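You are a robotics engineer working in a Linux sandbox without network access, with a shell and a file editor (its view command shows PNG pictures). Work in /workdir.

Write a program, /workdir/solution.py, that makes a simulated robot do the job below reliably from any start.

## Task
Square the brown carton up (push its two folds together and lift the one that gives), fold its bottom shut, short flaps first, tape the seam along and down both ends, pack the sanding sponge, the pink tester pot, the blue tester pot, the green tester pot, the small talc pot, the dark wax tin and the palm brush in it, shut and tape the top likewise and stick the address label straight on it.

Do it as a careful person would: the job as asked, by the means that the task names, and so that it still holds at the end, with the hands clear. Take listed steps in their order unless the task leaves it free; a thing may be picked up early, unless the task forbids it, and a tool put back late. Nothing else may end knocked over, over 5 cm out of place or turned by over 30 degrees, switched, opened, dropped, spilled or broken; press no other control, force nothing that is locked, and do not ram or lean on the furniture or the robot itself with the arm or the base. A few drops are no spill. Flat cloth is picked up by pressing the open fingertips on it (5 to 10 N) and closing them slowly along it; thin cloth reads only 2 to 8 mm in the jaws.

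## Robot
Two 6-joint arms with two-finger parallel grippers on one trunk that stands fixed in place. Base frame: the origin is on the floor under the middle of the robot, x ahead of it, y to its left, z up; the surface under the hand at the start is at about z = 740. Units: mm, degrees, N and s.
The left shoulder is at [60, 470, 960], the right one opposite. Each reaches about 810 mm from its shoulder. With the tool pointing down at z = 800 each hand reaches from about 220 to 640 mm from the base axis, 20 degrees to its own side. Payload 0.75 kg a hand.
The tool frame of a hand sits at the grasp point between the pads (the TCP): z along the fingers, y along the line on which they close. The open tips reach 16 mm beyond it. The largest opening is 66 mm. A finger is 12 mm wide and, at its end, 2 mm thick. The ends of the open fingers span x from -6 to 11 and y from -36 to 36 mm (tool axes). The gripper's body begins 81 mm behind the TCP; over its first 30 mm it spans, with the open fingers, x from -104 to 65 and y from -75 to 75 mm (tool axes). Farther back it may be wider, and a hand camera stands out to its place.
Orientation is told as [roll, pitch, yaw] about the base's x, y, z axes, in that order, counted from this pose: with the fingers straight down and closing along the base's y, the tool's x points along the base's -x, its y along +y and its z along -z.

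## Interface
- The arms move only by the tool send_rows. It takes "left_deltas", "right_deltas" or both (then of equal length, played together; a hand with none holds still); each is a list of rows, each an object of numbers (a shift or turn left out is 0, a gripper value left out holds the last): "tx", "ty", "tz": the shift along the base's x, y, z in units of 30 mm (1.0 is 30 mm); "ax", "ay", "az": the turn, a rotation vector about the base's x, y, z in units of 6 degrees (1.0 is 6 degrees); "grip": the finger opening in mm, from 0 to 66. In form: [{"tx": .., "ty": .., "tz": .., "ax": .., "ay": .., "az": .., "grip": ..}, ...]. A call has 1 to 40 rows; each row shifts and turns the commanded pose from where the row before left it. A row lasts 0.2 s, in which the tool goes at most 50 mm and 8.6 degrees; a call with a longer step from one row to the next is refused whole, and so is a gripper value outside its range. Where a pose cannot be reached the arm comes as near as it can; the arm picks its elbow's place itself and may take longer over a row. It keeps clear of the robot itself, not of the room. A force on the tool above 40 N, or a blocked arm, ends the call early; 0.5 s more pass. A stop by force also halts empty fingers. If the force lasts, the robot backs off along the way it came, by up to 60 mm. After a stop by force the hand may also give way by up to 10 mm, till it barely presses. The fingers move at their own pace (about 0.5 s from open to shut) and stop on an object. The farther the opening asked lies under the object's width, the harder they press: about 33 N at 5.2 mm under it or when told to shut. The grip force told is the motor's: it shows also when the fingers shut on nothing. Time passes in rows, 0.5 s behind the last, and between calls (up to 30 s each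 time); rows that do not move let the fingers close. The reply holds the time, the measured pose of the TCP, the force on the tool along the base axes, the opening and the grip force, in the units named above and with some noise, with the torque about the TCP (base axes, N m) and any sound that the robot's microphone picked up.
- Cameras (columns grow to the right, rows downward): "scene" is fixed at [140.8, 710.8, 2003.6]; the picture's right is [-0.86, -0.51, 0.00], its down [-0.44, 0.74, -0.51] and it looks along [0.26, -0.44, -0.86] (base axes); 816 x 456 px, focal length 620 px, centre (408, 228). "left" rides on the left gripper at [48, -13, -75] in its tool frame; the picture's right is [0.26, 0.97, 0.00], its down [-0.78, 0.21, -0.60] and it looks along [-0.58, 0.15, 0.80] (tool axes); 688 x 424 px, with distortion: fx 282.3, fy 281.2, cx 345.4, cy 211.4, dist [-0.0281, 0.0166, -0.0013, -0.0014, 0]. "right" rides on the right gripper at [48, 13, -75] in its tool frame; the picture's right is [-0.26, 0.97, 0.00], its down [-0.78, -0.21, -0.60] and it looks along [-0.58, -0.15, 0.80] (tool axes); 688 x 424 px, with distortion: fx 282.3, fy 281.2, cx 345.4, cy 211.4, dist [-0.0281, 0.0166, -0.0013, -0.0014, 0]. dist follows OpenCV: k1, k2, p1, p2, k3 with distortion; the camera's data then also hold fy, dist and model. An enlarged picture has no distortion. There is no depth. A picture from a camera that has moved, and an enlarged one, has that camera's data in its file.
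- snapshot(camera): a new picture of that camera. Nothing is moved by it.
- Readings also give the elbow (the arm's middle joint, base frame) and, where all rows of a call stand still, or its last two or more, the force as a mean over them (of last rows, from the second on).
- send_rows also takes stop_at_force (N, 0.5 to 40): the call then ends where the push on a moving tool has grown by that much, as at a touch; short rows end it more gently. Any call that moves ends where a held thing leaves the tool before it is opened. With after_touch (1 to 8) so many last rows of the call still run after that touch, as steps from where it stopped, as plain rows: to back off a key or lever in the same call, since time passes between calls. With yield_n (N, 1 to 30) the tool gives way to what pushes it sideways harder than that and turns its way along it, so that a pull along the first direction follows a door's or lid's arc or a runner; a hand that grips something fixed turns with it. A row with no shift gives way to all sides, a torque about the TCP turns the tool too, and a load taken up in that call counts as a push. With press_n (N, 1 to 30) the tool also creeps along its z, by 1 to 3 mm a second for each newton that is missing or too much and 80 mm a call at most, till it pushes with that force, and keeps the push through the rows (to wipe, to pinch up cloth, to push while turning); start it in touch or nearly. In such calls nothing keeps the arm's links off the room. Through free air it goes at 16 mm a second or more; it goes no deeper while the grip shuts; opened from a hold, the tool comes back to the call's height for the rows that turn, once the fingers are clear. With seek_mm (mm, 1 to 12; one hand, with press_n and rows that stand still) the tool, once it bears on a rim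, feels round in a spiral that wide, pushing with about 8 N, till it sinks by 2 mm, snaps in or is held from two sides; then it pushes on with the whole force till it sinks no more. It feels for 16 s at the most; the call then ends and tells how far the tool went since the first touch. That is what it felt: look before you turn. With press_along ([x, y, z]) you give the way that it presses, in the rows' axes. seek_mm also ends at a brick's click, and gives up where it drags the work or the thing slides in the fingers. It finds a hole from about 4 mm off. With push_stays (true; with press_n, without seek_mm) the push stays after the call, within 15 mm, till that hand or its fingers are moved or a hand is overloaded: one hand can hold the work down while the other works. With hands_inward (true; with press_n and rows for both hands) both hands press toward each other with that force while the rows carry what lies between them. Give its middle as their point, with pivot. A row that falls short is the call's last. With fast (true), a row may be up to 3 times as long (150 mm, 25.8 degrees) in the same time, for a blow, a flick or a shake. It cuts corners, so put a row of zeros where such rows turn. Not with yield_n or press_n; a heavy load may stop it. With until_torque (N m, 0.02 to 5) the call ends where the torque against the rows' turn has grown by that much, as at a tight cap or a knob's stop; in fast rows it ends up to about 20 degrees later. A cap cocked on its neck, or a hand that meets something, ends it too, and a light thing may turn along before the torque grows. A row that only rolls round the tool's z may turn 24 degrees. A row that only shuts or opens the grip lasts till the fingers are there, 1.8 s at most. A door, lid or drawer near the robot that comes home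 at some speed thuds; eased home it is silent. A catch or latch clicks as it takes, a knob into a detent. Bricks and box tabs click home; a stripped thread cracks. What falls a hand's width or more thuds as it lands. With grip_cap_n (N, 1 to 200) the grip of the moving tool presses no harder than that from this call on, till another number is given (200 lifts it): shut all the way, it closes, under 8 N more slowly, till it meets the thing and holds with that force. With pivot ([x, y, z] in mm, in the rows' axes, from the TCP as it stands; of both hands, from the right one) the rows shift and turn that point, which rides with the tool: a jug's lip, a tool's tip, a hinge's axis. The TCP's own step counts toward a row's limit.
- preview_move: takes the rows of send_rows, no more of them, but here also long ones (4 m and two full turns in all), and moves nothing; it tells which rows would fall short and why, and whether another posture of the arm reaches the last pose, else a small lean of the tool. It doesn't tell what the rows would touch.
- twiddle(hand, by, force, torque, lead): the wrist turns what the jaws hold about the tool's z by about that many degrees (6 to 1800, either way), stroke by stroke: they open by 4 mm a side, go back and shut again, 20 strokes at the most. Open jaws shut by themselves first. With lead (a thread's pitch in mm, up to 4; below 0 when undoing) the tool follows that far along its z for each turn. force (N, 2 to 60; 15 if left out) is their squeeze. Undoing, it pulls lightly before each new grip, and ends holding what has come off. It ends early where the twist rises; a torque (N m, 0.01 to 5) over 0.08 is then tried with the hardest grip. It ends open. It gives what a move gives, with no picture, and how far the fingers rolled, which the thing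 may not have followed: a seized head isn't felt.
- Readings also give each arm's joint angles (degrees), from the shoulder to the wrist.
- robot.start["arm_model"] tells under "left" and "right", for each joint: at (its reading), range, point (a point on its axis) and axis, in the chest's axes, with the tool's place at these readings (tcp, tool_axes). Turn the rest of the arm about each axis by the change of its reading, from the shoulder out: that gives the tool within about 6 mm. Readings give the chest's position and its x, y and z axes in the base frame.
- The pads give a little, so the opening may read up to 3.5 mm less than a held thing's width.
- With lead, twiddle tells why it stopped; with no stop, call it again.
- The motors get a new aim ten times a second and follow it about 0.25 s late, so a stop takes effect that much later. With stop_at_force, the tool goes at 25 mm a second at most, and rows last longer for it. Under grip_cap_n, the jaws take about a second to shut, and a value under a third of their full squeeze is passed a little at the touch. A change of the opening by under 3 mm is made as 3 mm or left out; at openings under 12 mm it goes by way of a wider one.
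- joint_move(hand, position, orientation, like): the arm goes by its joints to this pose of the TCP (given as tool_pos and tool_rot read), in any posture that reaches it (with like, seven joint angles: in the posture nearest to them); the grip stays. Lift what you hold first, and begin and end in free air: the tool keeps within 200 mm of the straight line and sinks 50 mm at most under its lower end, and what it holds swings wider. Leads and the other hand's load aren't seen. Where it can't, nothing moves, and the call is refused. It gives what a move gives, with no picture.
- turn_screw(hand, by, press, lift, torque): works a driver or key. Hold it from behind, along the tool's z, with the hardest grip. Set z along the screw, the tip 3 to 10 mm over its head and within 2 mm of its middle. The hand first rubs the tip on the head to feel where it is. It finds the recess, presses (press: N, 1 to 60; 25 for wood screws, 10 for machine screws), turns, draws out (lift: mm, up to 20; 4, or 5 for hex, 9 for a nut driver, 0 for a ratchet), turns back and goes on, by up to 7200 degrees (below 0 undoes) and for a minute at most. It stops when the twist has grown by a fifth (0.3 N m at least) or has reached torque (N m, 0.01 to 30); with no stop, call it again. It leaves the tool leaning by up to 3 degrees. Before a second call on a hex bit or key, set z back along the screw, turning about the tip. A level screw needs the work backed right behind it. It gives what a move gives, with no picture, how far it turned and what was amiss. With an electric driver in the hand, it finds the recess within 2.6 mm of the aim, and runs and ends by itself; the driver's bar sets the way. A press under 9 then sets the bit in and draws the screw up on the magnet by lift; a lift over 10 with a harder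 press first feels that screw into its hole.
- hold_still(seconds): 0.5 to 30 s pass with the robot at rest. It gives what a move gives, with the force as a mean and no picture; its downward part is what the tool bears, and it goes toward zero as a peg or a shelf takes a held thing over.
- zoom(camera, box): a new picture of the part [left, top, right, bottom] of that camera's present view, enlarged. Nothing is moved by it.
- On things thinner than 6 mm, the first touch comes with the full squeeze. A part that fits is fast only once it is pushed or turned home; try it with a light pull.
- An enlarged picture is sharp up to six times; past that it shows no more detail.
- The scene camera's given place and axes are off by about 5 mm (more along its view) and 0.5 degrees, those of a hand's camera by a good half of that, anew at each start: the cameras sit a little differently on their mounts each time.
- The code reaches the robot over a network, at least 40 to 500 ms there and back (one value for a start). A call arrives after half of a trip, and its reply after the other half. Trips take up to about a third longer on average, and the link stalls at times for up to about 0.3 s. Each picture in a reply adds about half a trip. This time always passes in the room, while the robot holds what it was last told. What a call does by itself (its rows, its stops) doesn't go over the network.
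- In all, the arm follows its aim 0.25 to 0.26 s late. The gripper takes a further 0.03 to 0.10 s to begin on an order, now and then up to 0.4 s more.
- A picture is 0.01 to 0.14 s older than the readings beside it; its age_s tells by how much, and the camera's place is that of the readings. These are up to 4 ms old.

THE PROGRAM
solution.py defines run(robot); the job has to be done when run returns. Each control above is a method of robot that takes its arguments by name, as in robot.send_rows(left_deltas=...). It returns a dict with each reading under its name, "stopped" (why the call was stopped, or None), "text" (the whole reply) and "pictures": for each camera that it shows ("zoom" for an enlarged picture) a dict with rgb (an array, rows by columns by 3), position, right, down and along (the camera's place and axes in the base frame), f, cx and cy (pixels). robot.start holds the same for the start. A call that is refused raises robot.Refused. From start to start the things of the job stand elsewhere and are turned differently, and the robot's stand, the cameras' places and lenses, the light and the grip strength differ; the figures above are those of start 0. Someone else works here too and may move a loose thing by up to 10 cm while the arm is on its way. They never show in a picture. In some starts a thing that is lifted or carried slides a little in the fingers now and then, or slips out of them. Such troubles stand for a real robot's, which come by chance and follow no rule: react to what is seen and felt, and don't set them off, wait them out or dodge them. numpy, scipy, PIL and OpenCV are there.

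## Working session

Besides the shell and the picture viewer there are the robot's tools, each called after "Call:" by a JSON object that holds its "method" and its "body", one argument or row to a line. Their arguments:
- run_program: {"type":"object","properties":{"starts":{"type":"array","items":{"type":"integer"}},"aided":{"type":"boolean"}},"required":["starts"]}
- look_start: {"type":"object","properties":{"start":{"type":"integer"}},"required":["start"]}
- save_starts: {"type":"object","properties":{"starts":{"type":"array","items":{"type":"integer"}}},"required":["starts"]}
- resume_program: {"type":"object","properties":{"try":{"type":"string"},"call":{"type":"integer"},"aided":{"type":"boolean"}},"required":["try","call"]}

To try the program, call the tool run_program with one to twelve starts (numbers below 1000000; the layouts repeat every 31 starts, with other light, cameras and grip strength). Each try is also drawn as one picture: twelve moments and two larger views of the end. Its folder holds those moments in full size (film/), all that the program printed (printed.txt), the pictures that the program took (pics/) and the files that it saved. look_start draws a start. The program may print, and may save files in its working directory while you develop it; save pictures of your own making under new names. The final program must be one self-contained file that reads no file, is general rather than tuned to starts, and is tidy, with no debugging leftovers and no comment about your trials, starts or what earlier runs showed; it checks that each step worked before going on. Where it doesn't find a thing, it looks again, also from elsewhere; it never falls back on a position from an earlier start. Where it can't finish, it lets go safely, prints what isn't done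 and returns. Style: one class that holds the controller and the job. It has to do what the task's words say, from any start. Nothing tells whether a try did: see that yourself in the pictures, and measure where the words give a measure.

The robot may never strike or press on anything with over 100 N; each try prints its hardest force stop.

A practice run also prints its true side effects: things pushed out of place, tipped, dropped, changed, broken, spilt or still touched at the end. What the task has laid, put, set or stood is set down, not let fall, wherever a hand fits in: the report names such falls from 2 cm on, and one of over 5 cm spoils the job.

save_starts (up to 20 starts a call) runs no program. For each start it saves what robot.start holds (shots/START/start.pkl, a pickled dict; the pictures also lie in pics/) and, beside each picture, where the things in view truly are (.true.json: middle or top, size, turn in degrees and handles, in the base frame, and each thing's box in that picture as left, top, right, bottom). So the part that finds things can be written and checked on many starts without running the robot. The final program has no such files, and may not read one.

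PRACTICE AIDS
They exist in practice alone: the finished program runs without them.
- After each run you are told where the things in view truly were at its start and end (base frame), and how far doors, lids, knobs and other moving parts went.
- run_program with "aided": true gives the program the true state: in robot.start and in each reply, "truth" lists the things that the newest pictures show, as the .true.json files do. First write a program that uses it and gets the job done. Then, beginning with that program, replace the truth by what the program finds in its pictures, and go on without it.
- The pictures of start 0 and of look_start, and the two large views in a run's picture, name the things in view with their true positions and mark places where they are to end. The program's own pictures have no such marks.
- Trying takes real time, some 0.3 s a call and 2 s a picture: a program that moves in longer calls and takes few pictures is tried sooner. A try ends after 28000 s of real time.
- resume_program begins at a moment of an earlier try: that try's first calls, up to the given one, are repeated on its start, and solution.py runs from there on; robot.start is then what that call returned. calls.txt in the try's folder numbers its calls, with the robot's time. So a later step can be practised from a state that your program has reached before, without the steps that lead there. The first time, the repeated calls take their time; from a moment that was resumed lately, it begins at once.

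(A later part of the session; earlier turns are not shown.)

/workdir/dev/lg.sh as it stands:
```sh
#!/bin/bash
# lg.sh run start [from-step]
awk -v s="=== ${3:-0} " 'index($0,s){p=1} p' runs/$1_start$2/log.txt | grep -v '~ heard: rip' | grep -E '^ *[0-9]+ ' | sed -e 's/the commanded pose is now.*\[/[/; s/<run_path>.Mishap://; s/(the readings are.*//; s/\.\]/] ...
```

```bash
cd /workdir; cat src/t_label.py src/u_job.py
```

```text
    # ---- Labelling ----

    def label_plan(self):
        """The pitch and slant at which to nip the label, and the yaw along the seam at which to lay it."""
        def worth(pitch, slant, yaw):
            ahead, along = heading(self.label.yaw), heading(yaw)
            peeling = [label_grip(self.label.place - back * ahead + up * EZ, self.label.yaw, pitch, slant) for back, up in ((66, 0), (120, 70), (120, 120))]
            laying = [label_grip(self.carton.rim - back * along + up * EZ, yaw, 24, slant) for back, up in ((60, 18), (45, 80), (110, 40))]
            return min(25, self.ease("right", peeling, 1, ("goods", "feeder", "arm")) + 10,
                       self.ease("right", laying, 1, ("goods", "carton", "arm"))) - abs(slant) / 8 - pitch / 3

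        plan = max(product((25, 32, 39, 46), range(-45, 46, 5), (self.carton.yaw, self.carton.yaw + 180)), key=lambda plan: worth(*plan))
        self.dev_log('label plan', plan, worth(*plan))
        return plan

    def peel_label(self, pitch, slant):
        """Takes the label by the end that overhangs its feeder and draws it off."""
        middle, yaw, _ = self.label

        def nip(back, up=0.0):
            return {"right": label_grip(middle - (LABEL_HALF - 11 + back) * heading(yaw) + up * EZ, yaw, pitch, slant)}

        self.swing(nip(45, 60), {"right": 30}, posture=1)
        self.move(nip(28), step=15)
        self.settle("right")
        self.dev_see('before', middle, 120)
        self.move(nip(0), step=6)
        self.settle("right", tries=1)
        self.grip(right=0)
        self.dev_see('held', middle, 120)
        self.move(nip(35, 18), nip(75, 70), step=5)
        self.move(nip(75, 120), step=12)
        self.dev_see('peeled', middle + [-100, 0, 80], 170)

    def lay_label(self):
        """Lays the label, free end first, along the seam, presses that end on and lets go."""
        self.find_label(self.label.place)
        pitch, slant, yaw = self.label_plan()
        self.peel_label(pitch, slant)
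        ahead = heading(yaw)
        top = self.carton.rim + 3.5 * EZ - 0.5 * abs(slant) * ahead

        def nip(along, up):
            return {"right": label_grip(top + along * ahead + up * EZ, yaw, 24, slant)}

        self.swing(nip(-30, 130), posture=1)
        self.move(nip(-30, 75), step=15)
        self.settle("right")
        self.move(nip(-32, 50), nip(-38, 30), nip(-43, 14), step=6)
        self.dev_see('laid', top, 170)
        end = top + 35 * ahead
        self.hover_to_dab(end)
        self.move(dab(end), dab(end, 10), step=6, rest=2)
        self.dev_see('pressed', top, 170)
        self.grip(right=12)
        self.move(nip(-75, 12), step=4)
        self.move(nip(-110, 80))
        self.park("right")
        self.move(dab(end), dab(end + 20 * EZ), step=8)
        for along in (5, -22, -48):
            self.dab_at(top + along * ahead)
        self.shift(left=100 * EZ)

    def dab_at(self, point):
        self.move(dab(point + 20 * EZ), dab(point), dab(point, 8), dab(point), dab(point + 20 * EZ), step=8)

    def label_on_carton(self):
        """The label, if it lies on the carton's top."""
        views = self.find_carton()
        top, frame = self.carton.rim + 3.5 * EZ, about_z(self.carton.yaw)
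        found = spot_label(views, top, 150, self.carton.yaw)
        self.dev_label(views, found)
        return found if found.score > 0.25 and np.all(np.abs((found.place - top) @ frame)[:2] < CORNER - [45, 30]) else None

    def stick_label(self):
        """Lays the label on the carton and dabs it down all round."""
        found = self.label_on_carton()
        if found is None:
            self.lay_label()
            found = self.label_on_carton()
        if found is None:
            raise Mishap("the label is not on the carton")
        points = [found.place + about_z(found.yaw) @ [along, aside, 0]
                  for along, aside in ((-46, 0), (-46, 27), (0, 27), (46, 27), (46, 0), (46, -27), (0, -27), (-46, -27))]
        self.hover_to_dab(points[0])
        for point in points:
            self.dab_at(point)
        self.shift(left=100 * EZ)
        self.dev_see('done', found.place, 170)
        if abs(found.yaw - self.carton.yaw) > 10:
            raise Mishap("the label is crooked")

    # ---- The job ----

    def unburden(self):
        """Reckons with empty hands from here on."""
        self.set_down, self.gun_hold = None, GUN_HOLD
        self.lever["right"], self.load["right"] = np.zeros(3), None
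        self.carried = {hand: [] for hand in HANDS}
        if self.gun:
            self.note_gun(self.gun)

    def let_go(self):
        """Sets down what the hands hold, opens them and draws them back."""
        for hand in HANDS:
            self.goal[hand], self.force[hand] = self.angles(hand), np.zeros(3)
        for ease_off in (*[lambda: self.set_down and self.set_down()] * 4, self.unburden,
                         lambda: self.grip(**{hand: min(self.gap(hand) + 24, 66) for hand in HANDS}),
                         lambda: self.move({hand: backed(self.planned(hand), 45) for hand in HANDS}, step=10),
                         lambda: self.shift(**{hand: max(1040 - self.planned(hand)[0][2], 0) * EZ for hand in HANDS})):
            with suppress(Mishap, self.robot.Refused):
                ease_off()

    def persist(self, step):
        """Tries a step a few times; tells whether it came off."""
        self.doubts = []
        for attempt in range(5):
            try:
                if attempt and self.bench is not None:
                    self.find_carton({"folds": np.zeros(4)}, *self.doubts)
                step()
                return True
            except (Mishap, self.robot.Refused) as mishap:
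                print("Trouble:", mishap)
                self.dev_see('trouble')
                self.let_go()
        return False

    def work(self):
        steps = [("find the things", self.survey), ("square the carton up", self.square_up), ("stand it bottom up", self.stand),
                 ("crease the bottom's short flaps", self.crease_short_flaps), ("shut and tape the bottom", self.seal),
                 ("turn the carton over", self.turn_over), ("spread the top's flaps", self.spread_flaps),
                 *((f"pack the {name}", partial(self.pack, name)) for name in GOODS), ("make room for the flaps", self.gather),
                 ("shut and tape the top", self.seal), ("stick the label on", self.stick_label), ("put the gun back", self.put_gun_back)]
        for number, (_, step) in enumerate(steps):
            if self.dev_skip(number, _): continue
            if not self.persist(step):
                print("Not done:", "; ".join(what for what, _ in steps[number:]))
                break
        with suppress(Mishap, self.robot.Refused):
            self.park(*HANDS)


def run(robot):
    CartonPacker(robot).work()
```

```bash
cd /workdir; for s in 1 2 5 7 8 10 12 14 15 16 17 18; do echo "--- $s"; grep -E 'taped|tape seen|Trouble|=== (4|5|14|15|16|17) ' runs/084_start$s/log.txt | cut -c1-200 | sed -e "s/'//g; s/rip, /r/g"; done
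```

```text
--- 1
 229 === 4 shut and tape the bottom: call 112 real 348 cpu 14
 438 taped False []
 441 tape seen [ 0.  0. nan]
 585 taped True [rrrrrrrrrrrsnap]
 592 tape seen [0.2 0.2 nan]
 592 === 5 turn the carton over: call 289 real 926 cpu 22
 928 === 14 make room for the flaps: call 471 real 1361 cpu 28
 947 === 15 shut and tape the top: call 484 real 1380 cpu 29
1178 taped True [rrrrrrrrrrrsnap]
1184 tape seen [0.2 0.1 nan]
1184 === 16 stick the label on: call 589 real 1765 cpu 36
1308 === 17 put the gun back: call 643 real 2055 cpu 38
--- 2
 290 === 4 shut and tape the bottom: call 128 real 420 cpu 14
 566 taped False [rrrrrrrrrsnap, rsnap]
 574 tape seen [0.2 nan 0.1]
 736 taped False [rrrrrsnap]
 744 tape seen [0.2 nan 0.1]
 902 taped False [rrrrrrrrsnap, rsnap]
 910 tape seen [0.2 nan 0.1]
1070 taped True [rrrrrrrrrrrrsnap]
1077 tape seen [0.2 nan 0.1]
1077 === 5 turn the carton over: call 508 real 1721 cpu 36
--- 5
 251 === 4 shut and tape the bottom: call 125 real 392 cpu 15
 460 taped True [rrrrrrrrrrsnap]
 468 tape seen [0.2 0.2 nan]
 468 === 5 turn the carton over: call 225 real 785 cpu 20
 789 === 14 make room for the flaps: call 409 real 1238 cpu 26
 808 === 15 shut and tape the top: call 422 real 1259 cpu 26
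1021 taped True [rrrrrrrrrrrsnap, rsnap]
1027 tape seen [0.2 0.1 nan]
1027 === 16 stick the label on: call 523 real 1632 cpu 31
1070 === 17 put the gun back: call 540 real 1686 cpu 32
--- 7
 247 === 4 shut and tape the bottom: call 125 real 376 cpu 14
 530 taped False []
 536 tape seen [-0.  0. nan]
 947 taped False [snap]
 952 tape seen [ 0.2 -0.   nan]
1115 taped False [snap, rsnap, rrrrrsnap]
1121 tape seen [ 0.2 -0.   nan]
--- 8
 271 === 4 shut and tape the bottom: call 125 real 395 cpu 14
 502 taped True [rrrrrrrrrrrsnap]
 510 tape seen [0.2 nan nan]
 510 === 5 turn the carton over: call 222 real 832 cpu 19
 898 === 14 make room for the flaps: call 411 real 1333 cpu 25
 918 === 15 shut and tape the top: call 423 real 1356 cpu 26
--- 10
 266 === 4 shut and tape the bottom: call 134 real 389 cpu 15
 481 taped True [rrrrrrrrrrsnap]
 487 tape seen [0.2 0.  nan]
 631 taped False [rrrrrrrrrrsnap]
 637 tape seen [0.2 0.2 nan]
 791 taped True [rrrrrrrrsnap]
 798 tape seen [0.2 0.2 nan]
 798 === 5 turn the carton over: call 403 real 1254 cpu 29
1135 === 14 make room for the flaps: call 587 real 1634 cpu 35
1155 === 15 shut and tape the top: call 600 real 1654 cpu 36
1375 taped True [rrrrrrrrrrsnap, rsnap]
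1381 tape seen [0.2 0.1 nan]
1381 === 16 stick the label on: call 698 real 1996 cpu 41
--- 12
--- 14
 252 === 4 shut and tape the bottom: call 111 real 358 cpu 14
 488 taped False [rrrrrrrsnap, rrsnap]
 496 tape seen [0.2 0.2 nan]
 650 taped False [rrrrrrrsnap, rrsnap]
 657 tape seen [0.2 0.2 nan]
 815 taped False [rrrrrrrrrsnap, rrrrsnap]
 822 tape seen [0.2 0.2 nan]
 980 taped True [rrrrrrrrrrrsnap]
 986 tape seen [0.2 0.1 nan]
 986 === 5 turn the carton over: call 446 real 1511 cpu 29
--- 15
 262 === 4 shut and tape the bottom: call 112 real 366 cpu 14
 506 taped True [rrrrrrrrrrrrsnap]
 513 tape seen [0.2 0.2 nan]
 513 === 5 turn the carton over: call 212 real 790 cpu 19
 917 === 14 make room for the flaps: call 404 real 1298 cpu 25
 937 === 15 shut and tape the top: call 417 real 1320 cpu 26
1186 taped False [rrrrrrrrrsnap, rrsnap, rsnap]
1193 tape seen [0.2 0.1 nan]
1352 taped False [rrrrrrrrrrrrrrrrsnap]
1358 tape seen [0.2 0.1 nan]
--- 16
 326 === 4 shut and tape the bottom: call 150 real 440 cpu 16
 572 taped True [rrrrrrrrrrrsnap]
 579 tape seen [0.2 0.2 nan]
 579 === 5 turn the carton over: call 251 real 846 cpu 21
 962 === 14 make room for the flaps: call 435 real 1310 cpu 26
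 982 === 15 shut and tape the top: call 447 real 1330 cpu 27
1233 taped False [rrrrrrrsnap, rsnap, rsnap]
1240 tape seen [0.2 0.  nan]
1402 taped True [rrrrrrrrrrsnap, rsnap]
1409 tape seen [0.2 0.1 nan]
1409 === 16 stick the label on: call 630 real 1996 cpu 36
--- 17
--- 18
 234 === 4 shut and tape the bottom: call 111 real 340 cpu 14
 489 taped False []
 492 tape seen [ 0. -0. nan]
```

```bash
cd /workdir; for s in 1 18; do echo "--- $s"; dev/lg.sh 084 $s 4 | head -60; done
```

```text
--- 1
 229 === 4 shut and tape the bottom: call 112 real 348 cpu 14
 234 approach v9 [368 21] -86 sk 86 [14 13 -2 -1] sh 0.53 | [367 21 881] yaw -87 V- tilt 0 th 87 lb13 rb12
 271 tucked l [362 108 881] err [-1 -5 3] F [-1 0 2] gap 40.0 r [372 -67 879] err [-2 3 1] F [-2 0 1] gap 40.0
 281 find v10 [368 19] -86 sk 88 [95 88 -1 -1] sh 0.44 | [367 19 881] yaw -87 V- tilt 0 th 88 lb93 rb92
 288 approach v11 [368 19] -87 sk 87 [93 92 0 0] sh 0.37 | [367 19 881] yaw -87 V- tilt 0 th 88 lb93 rb92
 293 pinched l [450 70 968] err [-0 1 -0] F [-4 4 -0] gap 2.6 r [285 -45 982] err [-1 -0 -1] F [-1 -2 3] gap 2.2
 293 taping spot 380 -30 -30 31.73
 326 >> shut p55 [387 -32 881] yaw -28 V- tilt 0 th 88 fb90 bb90 lb93 rb92
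 326 shut l [349 -3 942] err [8 4 2] F [4 -6 27] gap 28.1 r [396 -105 1015] err [-0 -3 -5] F [1 2 -5] gap 0.0
 328 find v12 [387 -31] -28 sk 89 [90 87 87 91] sh 0.36 | [387 -32 881] yaw -28 V- tilt 0 th 88 fb90 bb90 lb93 rb92
 328 --- gun: call 151
 338 tape gun [566 -420] 3 sc 0.47 err [8 -1] 2.0
 345 gun r [394 -396 745] err [5 -0 1] F [-6 -1 12] gap 21.8
 345 !! stopped stopped in row 6 (right hand): the held thing left the tool; the commanded pose is now the measured one
 348 !! short right row 6 (row 6: the arm can't take that pose from this posture; short by 7.0 mm and 1.0 degrees) ['seal', 'take_gun', 'take_gun', 'move']
 359 gauge [0 0 0 0 0 0] [0 0 0]
 359 gauged roller [163 1 -41] err [-1 1 -1] F [-6 -11 -5]
 367 press roller [82 12 -54] err [-38 12 -2] F [7 13 3]
 374 above roller [101 1 27] err [1 1 0] F [6 13 6]
 376 landed roller [93 0 3] err [-5 -2 -9] F [4 8 5]
 379 50 roller [44 -5 -21] err [-6 -10 -34] F [4 15 3]
 397 -95 roller [-111 -5 -17] err [-16 -9 -29] F [7 -10 -3]
 400 past roller [-139 0 13] err [0 0 0] F [7 -9 -2]
 408 below roller [-88 1 -8] err [25 1 2] F [-10 13 -0]
 414 down roller [-73 -1 -53] err [30 -1 3] F [-8 11 -2]
 424 off roller [-170 -2 44] err [0 -2 -1] F [-1 1 -4]
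 436 !! limit right [65.3 19.2 17 -8.6 93.6 -6.4] ['seal', 'return_gun', 'shift', 'move']
 438 taped False []
 441 find v14 [392 -40] -28 sk 89 [90 89 55 56] sh 0.49 | [392 -42 881] yaw -28 V- tilt 0 th 88 fb53 bb54 lb93 rb92
 441 tape seen [0 0 nan]
 441 >> trouble p66 [392 -42 881] yaw -28 V- tilt 0 th 88 fb53 bb54 lb93 rb92
 441 !! LET GO the tape has not taken ['seal']
 450 find v15 [393 -41] -27 sk 88 [90 89 54 55] sh 0.43 | [392 -42 881] yaw -28 V- tilt 0 th 88 fb53 bb54 lb93 rb92
 450 !! short left row 14 (row 14: the arm is stretched; short by 9.0 mm and 2.0 degrees) ['press_long_flaps', 'approach', 'swing', 'glide']
 456 approach v16 [393 -43] -28 sk 88 [90 87 53 54] sh 0.31 | [392 -42 881] yaw -28 V- tilt 0 th 88 fb53 bb54 lb93 rb92
 464 >> shut p72 [390 -45 881] yaw -28 V- tilt 0 th 88 fb90 bb90 lb93 rb92
 464 shut l [351 -18 941] err [-2 2 2] F [0 -4 31] gap 27.8 r [326 -190 1052] err [-3 1 -7] F [0 -1 2] gap 65.9
 467 find v17 [391 -44] -28 sk 88 [87 90 89 93] sh 0.30 | [390 -45 881] yaw -28 V- tilt 0 th 88 fb90 bb90 lb93 rb92
 467 --- gun: call 226
 475 tape gun [564 -424] 3 sc 0.38 err [5 -5] 2.0
 485 gun r [386 -400 745] err [-0 1 1] F [-5 -0 3] gap 21.8
 485 !! short right row 11 (row 11: the arm can't take that pose from this posture; short by 7.0 mm and 1.0 degrees) ['seal', 'take_gun', 'take_gun', 'move']
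 497 gauge [-0.1 1.3 5.9 -0.6 -0.3 0 ] [0 0.4 0.1]
 497 gauged roller [161 8 -41] err [-1 1 -0] F [-8 -12 -9]
 503 press roller [134 -0 -57] err [-1 -0 -5] F [15 14 -1]
 511 above roller [108 -0 28] err [-0 -0 1] F [1 3 -10]
 513 landed roller [103 1 7] err [-4 -2 -6] F [3 5 -1]
 516 50 roller [51 0 6] err [1 -4 -6] F [5 11 9]
 534 -95 roller [-97 -2 7] err [-2 -5 -6] F [5 -6 2]
 539 past roller [-140 1 14] err [-0 1 1] F [-2 2 -2]
 546 below roller [-130 1 -15] err [1 1 -5] F [-15 14 -4]
 550 down roller [-130 2 -56] err [2 2 -4] F [-14 13 -5]
 550 ~ heard: snap
 559 off roller [-169 -1 41] err [2 -1 -4] F [-1 2 -9]
 572 !! short right row 1 (row 1: the arm can't take that pose from this posture; short by 6.0 mm and 1.0 degrees) ['persist', 'seal', 'return_gun', 'move']
 585 taped True ['rip', 'rip', 'rip', 'rip', 'rip', 'rip', 'rip', 'rip', 'rip', 'rip', 'rip', 'snap']
 592 find v19 [391 -41] -27 sk 88 [86 85 90 90] sh 0.43 | [392 -42 881] yaw -28 V- tilt 0 th 88 fb90 bb90 lb92 rb92
 592 tape seen [0.2 0.2 nan]
 592 === 5 turn the carton over: call 289 real 926 cpu 22
 601 approach v20 [392 -42] -27 sk 88 [85 87 91 93] sh 0.50 | [391 -42 881] yaw -28 V- tilt 0 th 88 lb92 rb92
--- 18
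 234 === 4 shut and tape the bottom: call 111 real 340 cpu 14
 240 approach v7 [350 23] -83 sk 81 [11 15 -3 1] sh 0.38 | [345 24 881] yaw -83 V- tilt 0 th 81 lb12 rb16
 242 !! stopped stopped in row 30 (left hand): the force on the tool passed its limit at 40 N 
 278 tucked l [356 107 928] err [21 -7 50] F [-4 6 37] gap 40.2 r [364 -63 892] err [3 4 14] F [-2 -1 1] gap 40.2
 278 !! stopped stopped in row 2 (left hand): the force on the tool passed its limit at 41 N 
 278 !! stopped stopped in row 7 (left hand): the force on the tool passed its limit at 45 N 
 280 >> trouble p44 [352 21 881] yaw -77 V- tilt 0 th 90 bb-3 lb99 rb137
 280 !! LET GO stopped in row 7 (left hand): the force on the tool passed its limit at 45 N 
 291 find v8 [351 11] -75 sk 87 [9 27 -9 -0] sh 0.28 | [349 12 881] yaw -75 V- tilt 0 th 88 lb60 rb87
 296 approach v9 [352 11] -75 sk 88 [2 28 -3 1] sh 0.31 | [349 12 881] yaw -75 V- tilt 0 th 88 lb60 rb87
 332 tucked l [327 94 879] err [-1 -5 1] F [-2 -0 1] gap 39.8 r [372 -71 879] err [-2 6 1] F [-2 -1 2] gap 40.2
 342 find v10 [353 9] -74 sk 87 [88 94 -10 -1] sh 0.38 | [351 10 881] yaw -75 V- tilt 0 th 88 lb93 rb90
 348 approach v11 [354 9] -75 sk 87 [94 99 -3 -0] sh 0.26 | [351 10 881] yaw -75 V- tilt 0 th 88 lb93 rb90
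 352 pinched l [423 77 967] err [0 1 -2] F [-4 4 0] gap 2.3 r [280 -71 983] err [-0 0 -0] F [-0 -1 5] gap 2.3
 352 taping spot 380 -30 -30 31.73
 383 >> shut p57 [382 -31 881] yaw -28 V- tilt 0 th 88 fb90 bb90 lb93 rb91
 383 shut l [339 -7 940] err [-2 0 0] F [-2 4 24] gap 27.7 r [397 -104 1017] err [1 -1 -2] F [0 2 -6] gap 0.0
 386 find v12 [381 -28] -29 sk 90 [88 88 83 91] sh 0.33 | [382 -31 881] yaw -28 V- tilt 0 th 88 fb90 bb90 lb93 rb91
 386 --- gun: call 166
 393 tape gun [566 -380] -0 sc 0.20 err [5 -1] 0.0
 401 gun r [394 -345 747] err [4 1 3] F [-4 -3 9] gap 21.8
 404 !! stopped stopped in row 6 (right hand): the held thing left the tool; the commanded pose is now the measured one
 413 gauge [0 0 0 0 0 0] [0 0 0]
 413 gauged roller [166 -0 -40] err [2 -0 0] F [0 2 2]
 420 press roller [78 10 -51] err [-41 10 1] F [7 13 4]
 426 above roller [101 -0 28] err [1 -0 1] F [8 14 6]
 428 landed roller [94 -1 7] err [-5 -3 -6] F [0 2 1]
 431 50 roller [42 -5 -19] err [-8 -10 -31] F [4 14 4]
 449 -95 roller [-111 -6 -16] err [-16 -10 -29] F [6 -10 -3]
 453 past roller [-140 0 12] err [-1 0 -0] F [-2 2 4]
 460 below roller [-89 3 -5] err [23 3 5] F [-11 13 -0]
 466 down roller [-75 3 -54] err [28 3 5] F [-7 10 -2]
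 476 off roller [-173 1 46] err [-2 1 1] F [-0 1 -5]
 487 !! limit right [67.4 19.5 17 -11.6 93.8 -4.1] ['seal', 'return_gun', 'shift', 'move']
 489 taped False []
 492 find v14 [387 -37] -29 sk 89 [76 77 55 56] sh 0.38 | [386 -41 881] yaw -29 V- tilt 0 th 88 fb53 bb53 lb93 rb90
 492 tape seen [0 -0 nan]
 492 >> trouble p68 [386 -41 881] yaw -29 V- tilt 0 th 88 fb53 bb53 lb93 rb90
 492 !! LET GO the tape has not taken ['seal']
 499 find v15 [387 -37] -29 sk 89 [81 78 55 56] sh 0.39 | [386 -41 881] yaw -29 V- tilt 0 th 88 fb53 bb53 lb93 rb90
 499 !! short left row 14 (row 14: the arm is stretched; short by 19.0 mm and 4.0 degrees) ['press_long_flaps', 'approach', 'swing', 'glide']
 504 approach v16 [385 -39] -29 sk 93 [83 78 58 54] sh 0.23 | [386 -41 881] yaw -29 V- tilt 0 th 88 fb53 bb53 lb93 rb90
 512 >> shut p74 [385 -43 881] yaw -28 V- tilt 0 th 88 fb90 bb90 lb93 rb91
 512 shut l [345 -14 940] err [-2 1 1] F [-4 4 24] gap 27.3 r [324 -178 1067] err [-2 0 -4] F [-1 -1 2] gap 65.5
 513 find v17 [384 -40] -29 sk 90 [90 87 85 90] sh 0.31 | [385 -43 881] yaw -28 V- tilt 0 th 88 fb90 bb90 lb93 rb91
 513 --- gun: call 242
 521 tape gun [579 -366] 9 sc 0.04 err [93 54] 20.0
 531 tape gun [490 -401] 15 sc 0.89 err [2 3] 20.0
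 531 !! short right row 17 (row 17: the arm would meet the robot's body; short by 16.0 mm and 8.0 degrees) ['take_gun', 'grasp_gun', 'swing', 'glide']
 535 >> trouble p82 [385 -43 881] yaw -28 V- tilt 0 th 88 fb90 bb90 lb93 rb91
 535 !! LET GO <run_path>.Blocked: there is no way there ['seal', 'take_gun', 'take_gun', 'grasp_gun', 'swing', 'leave_way_to_robot']
 546 find v18 [384 -34] -28 sk 89 [90 76 56 56] sh 0.49 | [383 -37 881] yaw -28 V- tilt 0 th 88 fb54 bb53 lb93 rb90
 546 !! limit right [11 -23.4 147.7 0.8 47.7 175.2] ['slide_gun', 'grasp_gun', 'swing', 'glide']
 552 tape gun [488 -373] 22 sc 0.28 err [1 13] 20.0
 561 tape gun [493 -391] 21 sc 0.80 err [5 -1] 20.0
 574 gun r [298 -428 750] err [-1 1 -2] F [-6 -0 5] gap 30.8
 574 >> trouble p91 [383 -37 881] yaw -28 V- tilt 0 th 88 bb53 lb93 rb90
 574 !! LET GO the hand has missed the gun's handle ['seal', 'draw_gun_out', 'slide_gun', 'grasp_gun']
 587 find v19 [384 -33] -29 sk 89 [90 77 56 56] sh 0.46 | [383 -37 881] yaw -28 V- tilt 0 th 88 fb54 bb53 lb93 rb90
 594 tape gun [494 -390] 22 sc 0.21 err [6 -3] 22.0
```

```bash
cd /workdir; cat src/m_motion.py; cat dev/aid.py | sed -n 1,400p | grep -n "def dev_gun" -A22
```

```text
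class Mishap(Exception):
    """A step did not come off."""


class Blocked(Mishap):
    """The robot would not go where it was sent."""


class CartonPacker:
    """Controller and job."""

    def __init__(self, robot):
        self.robot = robot
        self.reading = robot.start
        self.errors = {"scene": np.zeros(6), "left": np.zeros(12), "right": np.zeros(12)}
        self.way = {hand: np.zeros(6) for hand in HANDS}
        self.load = {hand: None for hand in HANDS}
        self.lever = {hand: np.zeros(3) for hand in HANDS}
        self.carried = {hand: [] for hand in HANDS}
        self.blocks = {"deck": DECK, "goods": upright_block(500 * EX, 0, 600, 900, 800), "back": upright_block(900 * EX, 0, 380, 900, 1030)}
        self.force = {hand: np.zeros(3) for hand in HANDS}
        self.goal, self.aim, self.sounds, self.doubts = {}, {}, [], []
        self.carton = self.gun = self.label = self.leaflet = self.bench = None
        self.gun_home = self.gun_rest = self.set_down = None
        self.goods, self.gun_hold = {}, GUN_HOLD
        for hand in HANDS:
            self.adopt(hand)
        self.overview = self.shot_in(robot.start, "scene")

    # ---- Readings and motion ----

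    def read_angles(self, hand, reply):
        reading = reply if hand + "_tool_pos" in reply else self.reading
        tool = Rotation.from_euler("xyz", reading[hand + "_tool_rot"], degrees=True).as_matrix() @ DOWN
        tip = np.array(reading[hand + "_tool_pos"]) + tool[:, 2] * TIP
        told = np.delete(np.array(reading[hand + "_joint angles"], float), 2)
        exact = inverse(hand, (tip, tool), told)
        return exact if np.abs(exact - told).max() < 0.3 else told

    def angles(self, hand):
        return self.read_angles(hand, self.reading) + self.errors[hand][6:]

    def pose(self, hand):
        return forward(hand, self.angles(hand))

    def planned(self, hand):
        return forward(hand, self.goal[hand])

    def gap(self, hand):
        return self.reading[hand + "_finger_gap"]

    def command(self, hand):
        """The pose to ask for so that the soft arm comes to rest at its goal, pushing as wanted."""
        q = self.goal[hand]
        tip, tool = forward(hand, q)
        torque = joint_torques(hand, q, self.force[hand], tip + tool @ self.lever[hand])
        if self.load[hand] is not None:
            weight, place = self.load[hand]
            torque += joint_torques(hand, q, EZ * weight, tip + tool @ place)
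        asked = q - self.errors[hand][6:] + SAG + PLAY * self.way[hand] + np.degrees(torque / STIFFNESS)
        return forward(hand, np.clip(asked, LOWEST + 1.5, HIGHEST - 1.5))

    def adopt(self, hand):
        """Takes the place where the arm stands as its goal."""
        self.goal[hand] = self.angles(hand)
        self.aim[hand] = forward(hand, self.read_angles(hand, self.reading)) if self.reading.get("stopped") else self.command(hand)
        self.force[hand] = np.zeros(3)

    def send(self, rows, grips=None, **options):
        """Plays rows (six numbers each) for one hand or both; tells whether they ran through."""
        count = len(next(iter(rows.values())))
        for first in range(0, count, 40):
            deltas = {}
            for hand, own in rows.items():
                part = [dict(zip(("tx", "ty", "tz", "ax", "ay", "az"), map(float, row))) for row in own[first:first + 40]]
                if grips and hand in grips and first == 0:
                    part[0]["grip"] = float(grips[hand])
                deltas[hand + "_deltas"] = part
            self.reading = self.robot.send_rows(**deltas, **options)
            for line in self.reading["text"].splitlines():
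                if line.startswith("heard:"):
                    self.sounds += line[6:].replace(",", " ").split()
            if self.reading["stopped"] or "out of reach" in self.reading["text"]:
                for hand in rows:
                    self.adopt(hand)
                return False
        return True

    def follow(self, steps, grips=None, rest=0, patience=1, exact=False, **options):
        """Leads the arms through steps, each {hand: (joint angles, force)}.

        After a bump it goes on more slowly, as often as it has patience. Unless it is to be exact, it leaves out steps that it can't reach.
        """
        bumps = 0
        for _ in range(5):
            if self.send(self.rows_for(steps, rest, 1 + bumps), grips, **options) or "stop_at_force" in options:
                return
            stop, gaps = self.reading["stopped"], [max(np.abs(q - self.goal[hand]).max() for hand, (q, _) in step.items()) for step in steps]
            if not stop and gaps[-1] < 6:
                return
            if not stop and exact:
                break
            bumps += bool(stop) and "left the tool" not in stop
            if bumps > patience:
                raise Mishap(stop)
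            steps = steps[min(np.argmin(gaps) + (0 if stop else 2), len(steps) - 1):]
        raise Blocked("an arm cannot get there")

    def rows_for(self, steps, rest, slowness):
        hands = [hand for hand in HANDS if hand in steps[0]]
        rows = {hand: [] for hand in hands}
        for step in steps:
            new = {}
            for hand in hands:
                q, self.force[hand] = step[hand]
                self.way[hand] = np.clip(self.way[hand] + (q - self.goal[hand]) / 0.3, -1, 1)
                self.goal[hand] = q
                aim = self.command(hand)
                new[hand], self.aim[hand] = row_between(self.aim[hand], aim), aim
            parts = int(slowness**2 * max(max(norm(row[:3]) / 1.6, norm(row[3:]) / 1.4) for row in new.values())) + slowness
            for hand in hands:
                rows[hand] += [new[hand] / parts] * parts
        return {hand: own + [np.zeros(6)] * rest for hand, own in rows.items()}

    def move(self, *ways, step=25.0, grips=None, rest=0, **options):
        """Moves in straight lines through ways, each {hand: (tip, axes[, force to push with])}."""
        hands = [hand for hand in HANDS if any(hand in way for way in ways)]
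        here = {hand: (*self.planned(hand), self.force[hand]) for hand in hands}
        q = {hand: self.goal[hand] for hand in hands}
        steps = []
        for way in ways:
            there = {hand: (*way[hand], np.zeros(3))[:3] if hand in way else here[hand] for hand in hands}
            count = max(max(norm(there[hand][0] - here[hand][0]) / step, norm(there[hand][2] - here[hand][2]) / min(step / 2, 4),
                            norm(turn_vector(there[hand][1] @ here[hand][1].T)) / min(7.0, 2 + step / 5)) for hand in hands)
            count = int(count) + 1
            for k in range(1, count + 1):
                steps.append({})
                for hand in hands:
                    pose = between(here[hand], there[hand], k / count)
                    q[hand] = inverse(hand, pose, q[hand])
                    steps[-1][hand] = (q[hand], pose[2])
            here = there
        self.follow(steps, grips, rest, **options)

    def shift(self, step=25.0, **by):
        self.move({hand: shifted(self.planned(hand), vector) for hand, vector in by.items()}, step=step)

    def settle(self, *hands, tries=2, within=2.0):
        """Takes out what free arms still miss their goals by."""
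        for _ in range(tries):
            step = {}
            for hand in hands:
                (tip, tool), (wanted_tip, wanted_tool), aim = self.pose(hand), self.planned(hand), self.aim[hand]
                if norm(tip - wanted_tip) > within or norm(turn_vector(tool @ wanted_tool.T)) > 1.0:
                    self.aim[hand] = (aim[0] + tip - wanted_tip, tool @ wanted_tool.T @ aim[1])
                    self.way[hand] = np.clip(self.way[hand] + (self.goal[hand] - self.angles(hand)) / 0.3, -1, 1)
                    step[hand] = (self.goal[hand], self.force[hand])
            if not step or not self.send(self.rows_for([step], 0, 1)):
                return

    def touch_down(self, way):
        """Lets the hands sink from just over these poses till they rest on the bench, which is then taken for their height."""
        self.move(*[shifted_way(way, 5 * EZ)] * 7, step=10, press_n=2, press_along=[0, 0, -1])
        for hand, pose in way.items():
            self.goal[hand], self.force[hand] = inverse(hand, pose, self.goal[hand]), -4 * EZ
            self.aim[hand] = self.command(hand)

    def bear(self, hand, most):
        """Follows up a push, by so much at the most, till it meets something; tells how far that was."""
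        direction, gone = unit(self.force[hand]), 0.0
        for _ in range(4):
            given = min((self.pose(hand)[0] - self.planned(hand)[0]) @ direction, most - gone)
            if given < 3:
                break
            self.move({hand: (*shifted(self.planned(hand), direction * given), self.force[hand])}, step=4, rest=1)
            gone += given
        return gone

    def grip(self, cap=200, **openings):
        self.send({hand: [np.zeros(6)] * 3 for hand in openings}, openings, grip_cap_n=cap)

    def glide(self, *targets, grips=None):
        """Takes the arms straight through their joints' space to each of these sets of angles."""
        here, steps = {hand: self.goal[hand] for hand in targets[0]}, []
        for there in targets:
            count = int(max(np.abs(there[hand] - here[hand]).max() for hand in there) / 7.5) + 1
            steps += [{hand: (here[hand] + (there[hand] - here[hand]) * k / count, np.zeros(3)) for hand in there}
                      for k in range(1, count + 1)]
            here = there
        self.follow(steps, grips, rest=1, exact=True)

    def clearances(self, angles):
        """How far the arms, at these angles, keep from each other and from each of the things around."""
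        balls = {hand: arm_balls(hand, angles.get(hand, self.goal[hand]), self.carried[hand]) for hand in HANDS}
        (left, left_radii), (right, right_radii) = balls.values()
        centres, radii = (np.concatenate([balls[hand][k] for hand in angles]) for k in (0, 1))
        return {"arm": (np.linalg.norm(left[:, None] - right, axis=2) - left_radii[:, None] - right_radii).min(),
                **{name: (block_distance(centres, block) - radii).min() for name, block in self.blocks.items()}}

    def clearance(self, angles, *unheeded):
        return min(distance for name, distance in self.clearances(angles).items() if name not in unheeded)

    def ease(self, hand, poses, posture=0, unheeded=("goods",)):
        """How well an arm takes these poses: the least of its joints' margins and its clearance."""
        q = postures(hand, poses[0])[posture]
        least = np.inf
        for pose in poses:
            q = inverse(hand, pose, q)
            least = min(least, margin(q) + 10, 1.5 * (q[2] - 32), self.clearance({hand: q}, *unheeded))
        return least

    def swing(self, poses, grips=None, posture=0):
        """Takes the hands through free air to poses, by a detour if need be."""
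        start = {hand: self.goal[hand] for hand in poses}
        end = {hand: postures(hand, pose)[posture] for hand, pose in poses.items()}

        def aside(angles, lift, pull):
            moved = {}
            for hand, q in angles.items():
                tip, tool = forward(hand, q)
                home = unit(at_height(SHOULDER[hand] + 200 * EX - tip, 0) + EY * SIDE[OTHER[hand]])
                moved[hand] = np.clip(inverse(hand, (tip + lift * EZ + pull * home, tool), q), LOWEST + 6, HIGHEST - 6)
            return moved

        def distances(angles):
            return np.array(list(self.clearances(angles).values()))

        def room(route):
            return min((distances({hand: a[hand] + (b[hand] - a[hand]) * share for hand in a}) - wanted).min()
                       for a, b in zip([start] + route, route) for share in np.linspace(0.1, 1, 10))

        wanted = np.minimum(20.0, np.minimum(distances(start), distances(end)) - 3)
        routes = [[end]] + [[aside(start, lift, pull), aside(end, lift, pull), end]
                            for lift, pull in ((50, 0), (50, 70), (110, 40), (20, 150), (110, 140), (180, 100), (180, 220))]
        route = next((route for route in routes if room(route) >= 0), None) or max(routes, key=room)
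        self.dev_route(room(route), route, start, wanted)
        try:
            self.glide(*route, grips=grips)
        except Blocked:
            self.leave_way_to_robot(end)

    def hover_to_dab(self, point):
        way = dab(point + 60 * EZ)
        self.swing(way, {"left": 0}, posture=int(abs(postures("left", way["left"])[0][3]) > 90))

    def leave_way_to_robot(self, angles):
        """Has the robot find its own way to these joint angles, for one arm after the other."""
        for hand in list(angles) * 2:
            if hand in angles:
                self.goal[hand], before = angles[hand], self.goal[hand]
                tip, tool = aim = self.command(hand)
                try:
                    self.reading = self.robot.joint_move(
                        hand=hand, position=(tip - TIP * tool[:, 2]).tolist(), like=np.insert(angles[hand], 2, 0).tolist(),
                        orientation=Rotation.from_matrix(tool @ DOWN).as_euler("xyz", degrees=True).tolist())
                except self.robot.Refused:
                    self.goal[hand] = before
                    continue
                self.aim[hand] = aim
                if self.reading["stopped"] or np.abs(self.angles(hand) - angles.pop(hand)).max() > 15:
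                    self.adopt(hand)
                    raise Blocked("an arm has not got there")
        if angles:
            raise Blocked("there is no way there")
119:    def dev_gun(s,tag):
120-        top=s.carton.rim+3.5*EZ; B=about_z(s.carton.yaw); tip,R=s.pose('right'); G=R@s.gun_hold[1].T; P=tip+R@s.lever['right']; tp,Rp=s.planned('right'); Pp=tp+Rp@s.lever['right']; t={}
121-        if s.SEE==1 and tag in('gauged','50','below','down','off'): s.shoot('scene',top,230); t=s.fresh.get('red tape gun',{})
122-        s.dev_log(f' {tag} roller',((P-top)@B).round(),'err',((P-Pp)@B).round(),'F',(s.reading['right_contact_force']@B).round(),*([f'p{s.npic} c',(G.T@(t['centre']+s.off-P)-[-141,50,-2]).round(),'tilt',round(t['tilt']-np.degrees(np.arccos(G[2,2]))),s.boxtext(s.fresh)] if t else []))
123-    def dev_contents(s):
124-        if not (s.SEE==1 or s.SEE and s.number==14): return
125-        s.shoot('scene',s.carton.rim,200); u,v=level_axes(s.carton.yaw); c=s.carton.rim-s.off
126-        s.dev_log(f'  in p{s.npic}:',*[f"{k.split()[0]}({(t['centre']-c)@u:.0f},{(t['centre']-c)@v:.0f},{t['centre'][2]:.0f} t{t['tilt']}"+(f" y{t['yaw']}" if 'sponge' in k else '')+')' for k,t in s.truth.items() if k in GOODS and k not in s.goods])
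```

```bash
cd /workdir; for s in 2 14; do echo "--- $s"; awk 'index($0,"=== 4 "){p=1} index($0,"=== 5 "){p=0} p' runs/084_start$s/log.txt | grep -E 'roller|heard|taped|gauge|taping|!!|shut p' | cut -c1-120 | sed -e 's/\.\]/]/g; s/\. / /g; s/  */ /g; s/\[ /[/g' | head -75; done
```

```text
--- 2
 391 taping spot 330 -100 -40 30.82
 427 >> shut p58 [330 -100 881] yaw -39 V- tilt 0 th 88 fb90 bb90 lb95 rb94
 468 gauge [-3.5 2 6.6 -1 -8.6 0.1] [0.3 0.2 0 ]
 468 gauged roller [161 34 -45] err [-1 -0 -0] F [-3 -9 -8]
 471 ~ heard: rip
 477 press roller [114 2 -55] err [-5 2 -3] F [8 10 -2]
 477 ~ heard: rip
 478 ~ heard: rip
 484 above roller [98 0 27] err [-2 0 -0] F [4 12 2]
 484 ~ heard: rip
 486 landed roller [100 3 9] err [2 1 -3] F [2 9 8]
 486 ~ heard: rip, rip
 490 50 roller [53 4 8] err [3 -1 -4] F [2 4 7]
 500 ~ heard: rip, rip, rip, rip, rip
 508 -95 roller [-99 -1 -4] err [-4 -5 -16] F [10 -8 -4]
 513 past roller [-140 0 12] err [-0 0 -0] F [14 -11 -9]
 522 ~ heard: snap, rip
 523 below roller [-115 3 -14] err [3 3 -4] F [-20 13 -4]
 530 down roller [-111 3 -57] err [2 3 -5] F [-18 11 -4]
 530 ~ heard: snap
 540 off roller [-168 -2 42] err [2 -2 -3] F [-2 2 -9]
 566 taped False ['rip', 'rip', 'rip', 'rip', 'rip', 'rip', 'rip', 'rip', 'rip', 'snap', 'rip', 'snap']
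 574 !! LET GO <run_path>.Mishap: the tape has not taken ['seal']
 597 >> shut p78 [329 -97 881] yaw -38 V- tilt 0 th 88 fb90 bb90 lb92 rb94
 638 gauge [-8.5 1.5 3.9 -1.8 -3.5 0.9] [0.2 0.2 0.1]
 638 gauged roller [158 16 -51] err [-2 -1 -1] F [-3 -8 -8]
 645 ~ heard: rip
 647 press roller [115 2 -52] err [-5 2 -0] F [9 12 -2]
 647 ~ heard: rip
 648 ~ heard: rip
 653 above roller [101 -1 28] err [0 -1 1] F [4 11 -0]
 653 ~ heard: rip
 655 landed roller [100 2 12] err [1 -1 -1] F [2 2 5]
 655 ~ heard: rip
 659 50 roller [56 4 10] err [6 -1 -3] F [3 4 10]
 669 ~ heard: rip, rip
 677 -95 roller [-104 -7 -8] err [-9 -10 -22] F [9 -8 -5]
 677 ~ heard: snap
 682 past roller [-140 1 14] err [-0 1 0] F [-8 6 -6]
 691 below roller [-115 4 -13] err [2 4 -5] F [-19 12 -4]
 699 down roller [-108 4 -54] err [-0 4 -3] F [-15 8 -5]
 710 off roller [-167 -0 47] err [3 -0 1] F [-4 4 -6]
 736 taped False ['rip', 'rip', 'rip', 'rip', 'rip', 'snap']
 744 !! LET GO <run_path>.Mishap: the tape has not taken ['seal']
 767 >> shut p98 [329 -97 881] yaw -37 V- tilt 0 th 88 fb90 bb90 lb91 rb94
 804 gauge [-4 1.9 4.1 -2.5 -7.1 0.5] [0.2 0.2 0.1]
 804 gauged roller [158 29 -46] err [-2 1 -0] F [-4 -9 -9]
 808 ~ heard: rip
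 813 press roller [114 3 -53] err [-5 3 -1] F [9 11 -3]
 813 ~ heard: rip
 815 ~ heard: rip
 820 above roller [101 2 28] err [0 2 1] F [5 12 2]
 820 ~ heard: rip
 823 landed roller [99 2 10] err [0 -0 -2] F [4 8 6]
 823 ~ heard: rip, rip
 826 50 roller [53 4 9] err [3 -1 -3] F [2 8 8]
 836 ~ heard: rip, rip, rip, rip
 844 -95 roller [-101 -5 -2] err [-6 -9 -15] F [9 -8 -3]
 848 past roller [-142 0 12] err [-2 0 -1] F [12 -10 -8]
 858 ~ heard: snap, rip
 860 below roller [-114 4 -15] err [1 4 -6] F [-19 11 -4]
 866 down roller [-110 4 -56] err [2 4 -5] F [-17 10 -4]
 866 ~ heard: snap
 876 off roller [-166 -1 40] err [5 -1 -6] F [-2 2 -7]
 902 taped False ['rip', 'rip', 'rip', 'rip', 'rip', 'rip', 'rip', 'rip', 'snap', 'rip', 'snap']
 910 !! LET GO <run_path>.Mishap: the tape has not taken ['seal']
 931 >> shut p118 [329 -96 881] yaw -37 V- tilt 0 th 88 fb90 bb90 lb91 rb94
 971 gauge [-2.4 1.7 5 -1.7 -7.7 0.3] [0.1 0.2 0 ]
 971 gauged roller [161 31 -45] err [-0 1 -1] F [-3 -9 -8]
 978 ~ heard: rip
 980 press roller [116 4 -53] err [-4 4 -1] F [10 11 -2]
 980 ~ heard: rip
 982 ~ heard: rip
 987 above roller [99 -1 26] err [-2 -1 -1] F [3 9 -3]
 987 ~ heard: rip
--- 14
 320 taping spot 360 -20 -30 21.59
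 354 >> shut p50 [365 -20 881] yaw -28 V- tilt 0 th 88 fb90 bb90 lb94 rb92
 388 gauge [-5.6 -1.7 2.2 1.8 -9.7 0.6] [0 0.4 0.2]
 388 gauged roller [165 34 -47] err [-0 2 0] F [-6 -11 -8]
 396 press roller [113 4 -59] err [-9 4 -7] F [12 17 -0]
 396 ~ heard: rip
 398 ~ heard: rip
 404 above roller [101 0 26] err [-0 0 -1] F [9 20 5]
 404 ~ heard: rip
 406 landed roller [101 2 12] err [1 -0 -0] F [4 7 3]
 406 ~ heard: rip
 409 50 roller [55 3 12] err [5 -2 -1] F [3 11 14]
 420 ~ heard: rip, rip, rip, rip
 428 -95 roller [-108 -3 -1] err [-13 -7 -16] F [9 -12 -6]
 434 past roller [-138 -0 16] err [1 -0 1] F [6 -8 -5]
 442 ~ heard: snap, rip
 443 below roller [-120 5 -11] err [1 5 -4] F [-20 19 -3]
 443 ~ heard: rip
 445 ~ heard: snap
 449 down roller [-113 4 -50] err [1 4 -1] F [-18 16 -4]
 459 off roller [-167 2 52] err [4 2 4] F [7 -13 -12]
 488 taped False ['rip', 'rip', 'rip', 'rip', 'rip', 'rip', 'rip', 'snap', 'rip', 'rip', 'snap']
 496 !! LET GO <run_path>.Mishap: the tape has not taken ['seal']
 518 >> shut p67 [368 -11 881] yaw -28 V- tilt 0 th 88 fb90 bb90 lb91 rb92
 550 gauge [-3.4 -1.5 6.5 0.9 -9 0.7] [0.2 0.4 0.2]
 550 gauged roller [164 36 -45] err [0 1 -1] F [-6 -12 -8]
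 555 ~ heard: rip
 558 press roller [113 4 -59] err [-6 4 -7] F [12 17 0]
 560 ~ heard: rip
 565 above roller [102 1 27] err [1 1 0] F [7 21 6]
 565 ~ heard: rip
 568 landed roller [100 2 12] err [1 -0 -0] F [6 15 10]
 568 ~ heard: rip
 571 50 roller [55 2 12] err [5 -3 -1] F [3 10 14]
 582 ~ heard: rip, rip, rip, rip
 590 -95 roller [-104 -4 0] err [-9 -7 -15] F [9 -13 -4]
 595 past roller [-139 0 16] err [1 0 0] F [2 -1 -2]
 603 ~ heard: snap, rip
 604 below roller [-120 3 -14] err [1 3 -7] F [-21 19 -3]
 604 ~ heard: rip
 611 down roller [-114 3 -55] err [1 3 -6] F [-19 17 -4]
 611 ~ heard: snap
 621 off roller [-165 -7 35] err [6 -7 -13] F [8 -14 -12]
 650 taped False ['rip', 'rip', 'rip', 'rip', 'rip', 'rip', 'rip', 'snap', 'rip', 'rip', 'snap']
 657 !! LET GO <run_path>.Mishap: the tape has not taken ['seal']
 682 >> shut p84 [372 0 881] yaw -28 V- tilt 0 th 88 fb90 bb90 lb91 rb92
 712 gauge [-3.3 -1.9 6.8 0.6 -9 0.6] [0.2 0.4 0.3]
 712 gauged roller [166 36 -43] err [2 1 1] F [-3 -8 -5]
 715 ~ heard: rip
 720 press roller [113 3 -59] err [-6 3 -7] F [12 19 1]
 722 ~ heard: rip, rip
 728 above roller [100 1 27] err [-1 1 0] F [7 22 7]
 730 landed roller [98 3 12] err [-1 0 -0] F [7 16 10]
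 730 ~ heard: rip
 733 50 roller [55 4 11] err [5 -1 -1] F [3 10 15]
 739 ~ heard: rip
 743 ~ heard: rip, rip, rip, rip
 751 -95 roller [-104 -2 2] err [-9 -5 -13] F [10 -13 -4]
 751 !! limit right [98.4 52.9 17 -59.9 90.6 5.9] ['persist', 'seal', 'tape', 'move']
 751 ~ heard: rip
 755 !! limit right [98.4 52.9 17 -59.9 90.6 5.9] ['persist', 'persist', 'seal', 'tape']
 756 !! limit right [98.4 52.9 17 -59.9 90.6 5.9] ['persist', 'persist', 'seal', 'tape']
 757 past roller [-138 -0 19] err [1 1 4] F [1 -2 -4]
 757 !! limit right [101 58.7 17 -67 90.8 6.6] ['persist', 'seal', 'tape', 'move']
 760 !! limit right [101.4 59.8 17 -68.2 90.9 6.7] ['persist', 'persist', 'seal', 'tape']
 761 !! limit right [101.3 59 18.5 -68.2 90.5 7.3] ['persist', 'seal', 'tape', 'move']
 765 ~ heard: snap
 767 below roller [-92 14 15] err [20 14 22] F [-18 21 -1]
 767 ~ heard: rip
 769 ~ heard: rip
 771 ~ heard: rip
 774 down roller [-70 16 -12] err [32 16 49] F [-11 15 4]
 778 ~ heard: rip
 782 !! limit right [91.2 43.4 17 -39.9 89.6 9.3] ['persist', 'seal', 'tape', 'move']
 782 !! short right row 6 (row 6: the arm is stretched; short by 5.0 mm and 1.0 degrees) ['persist', 'seal', 'tape', '
```

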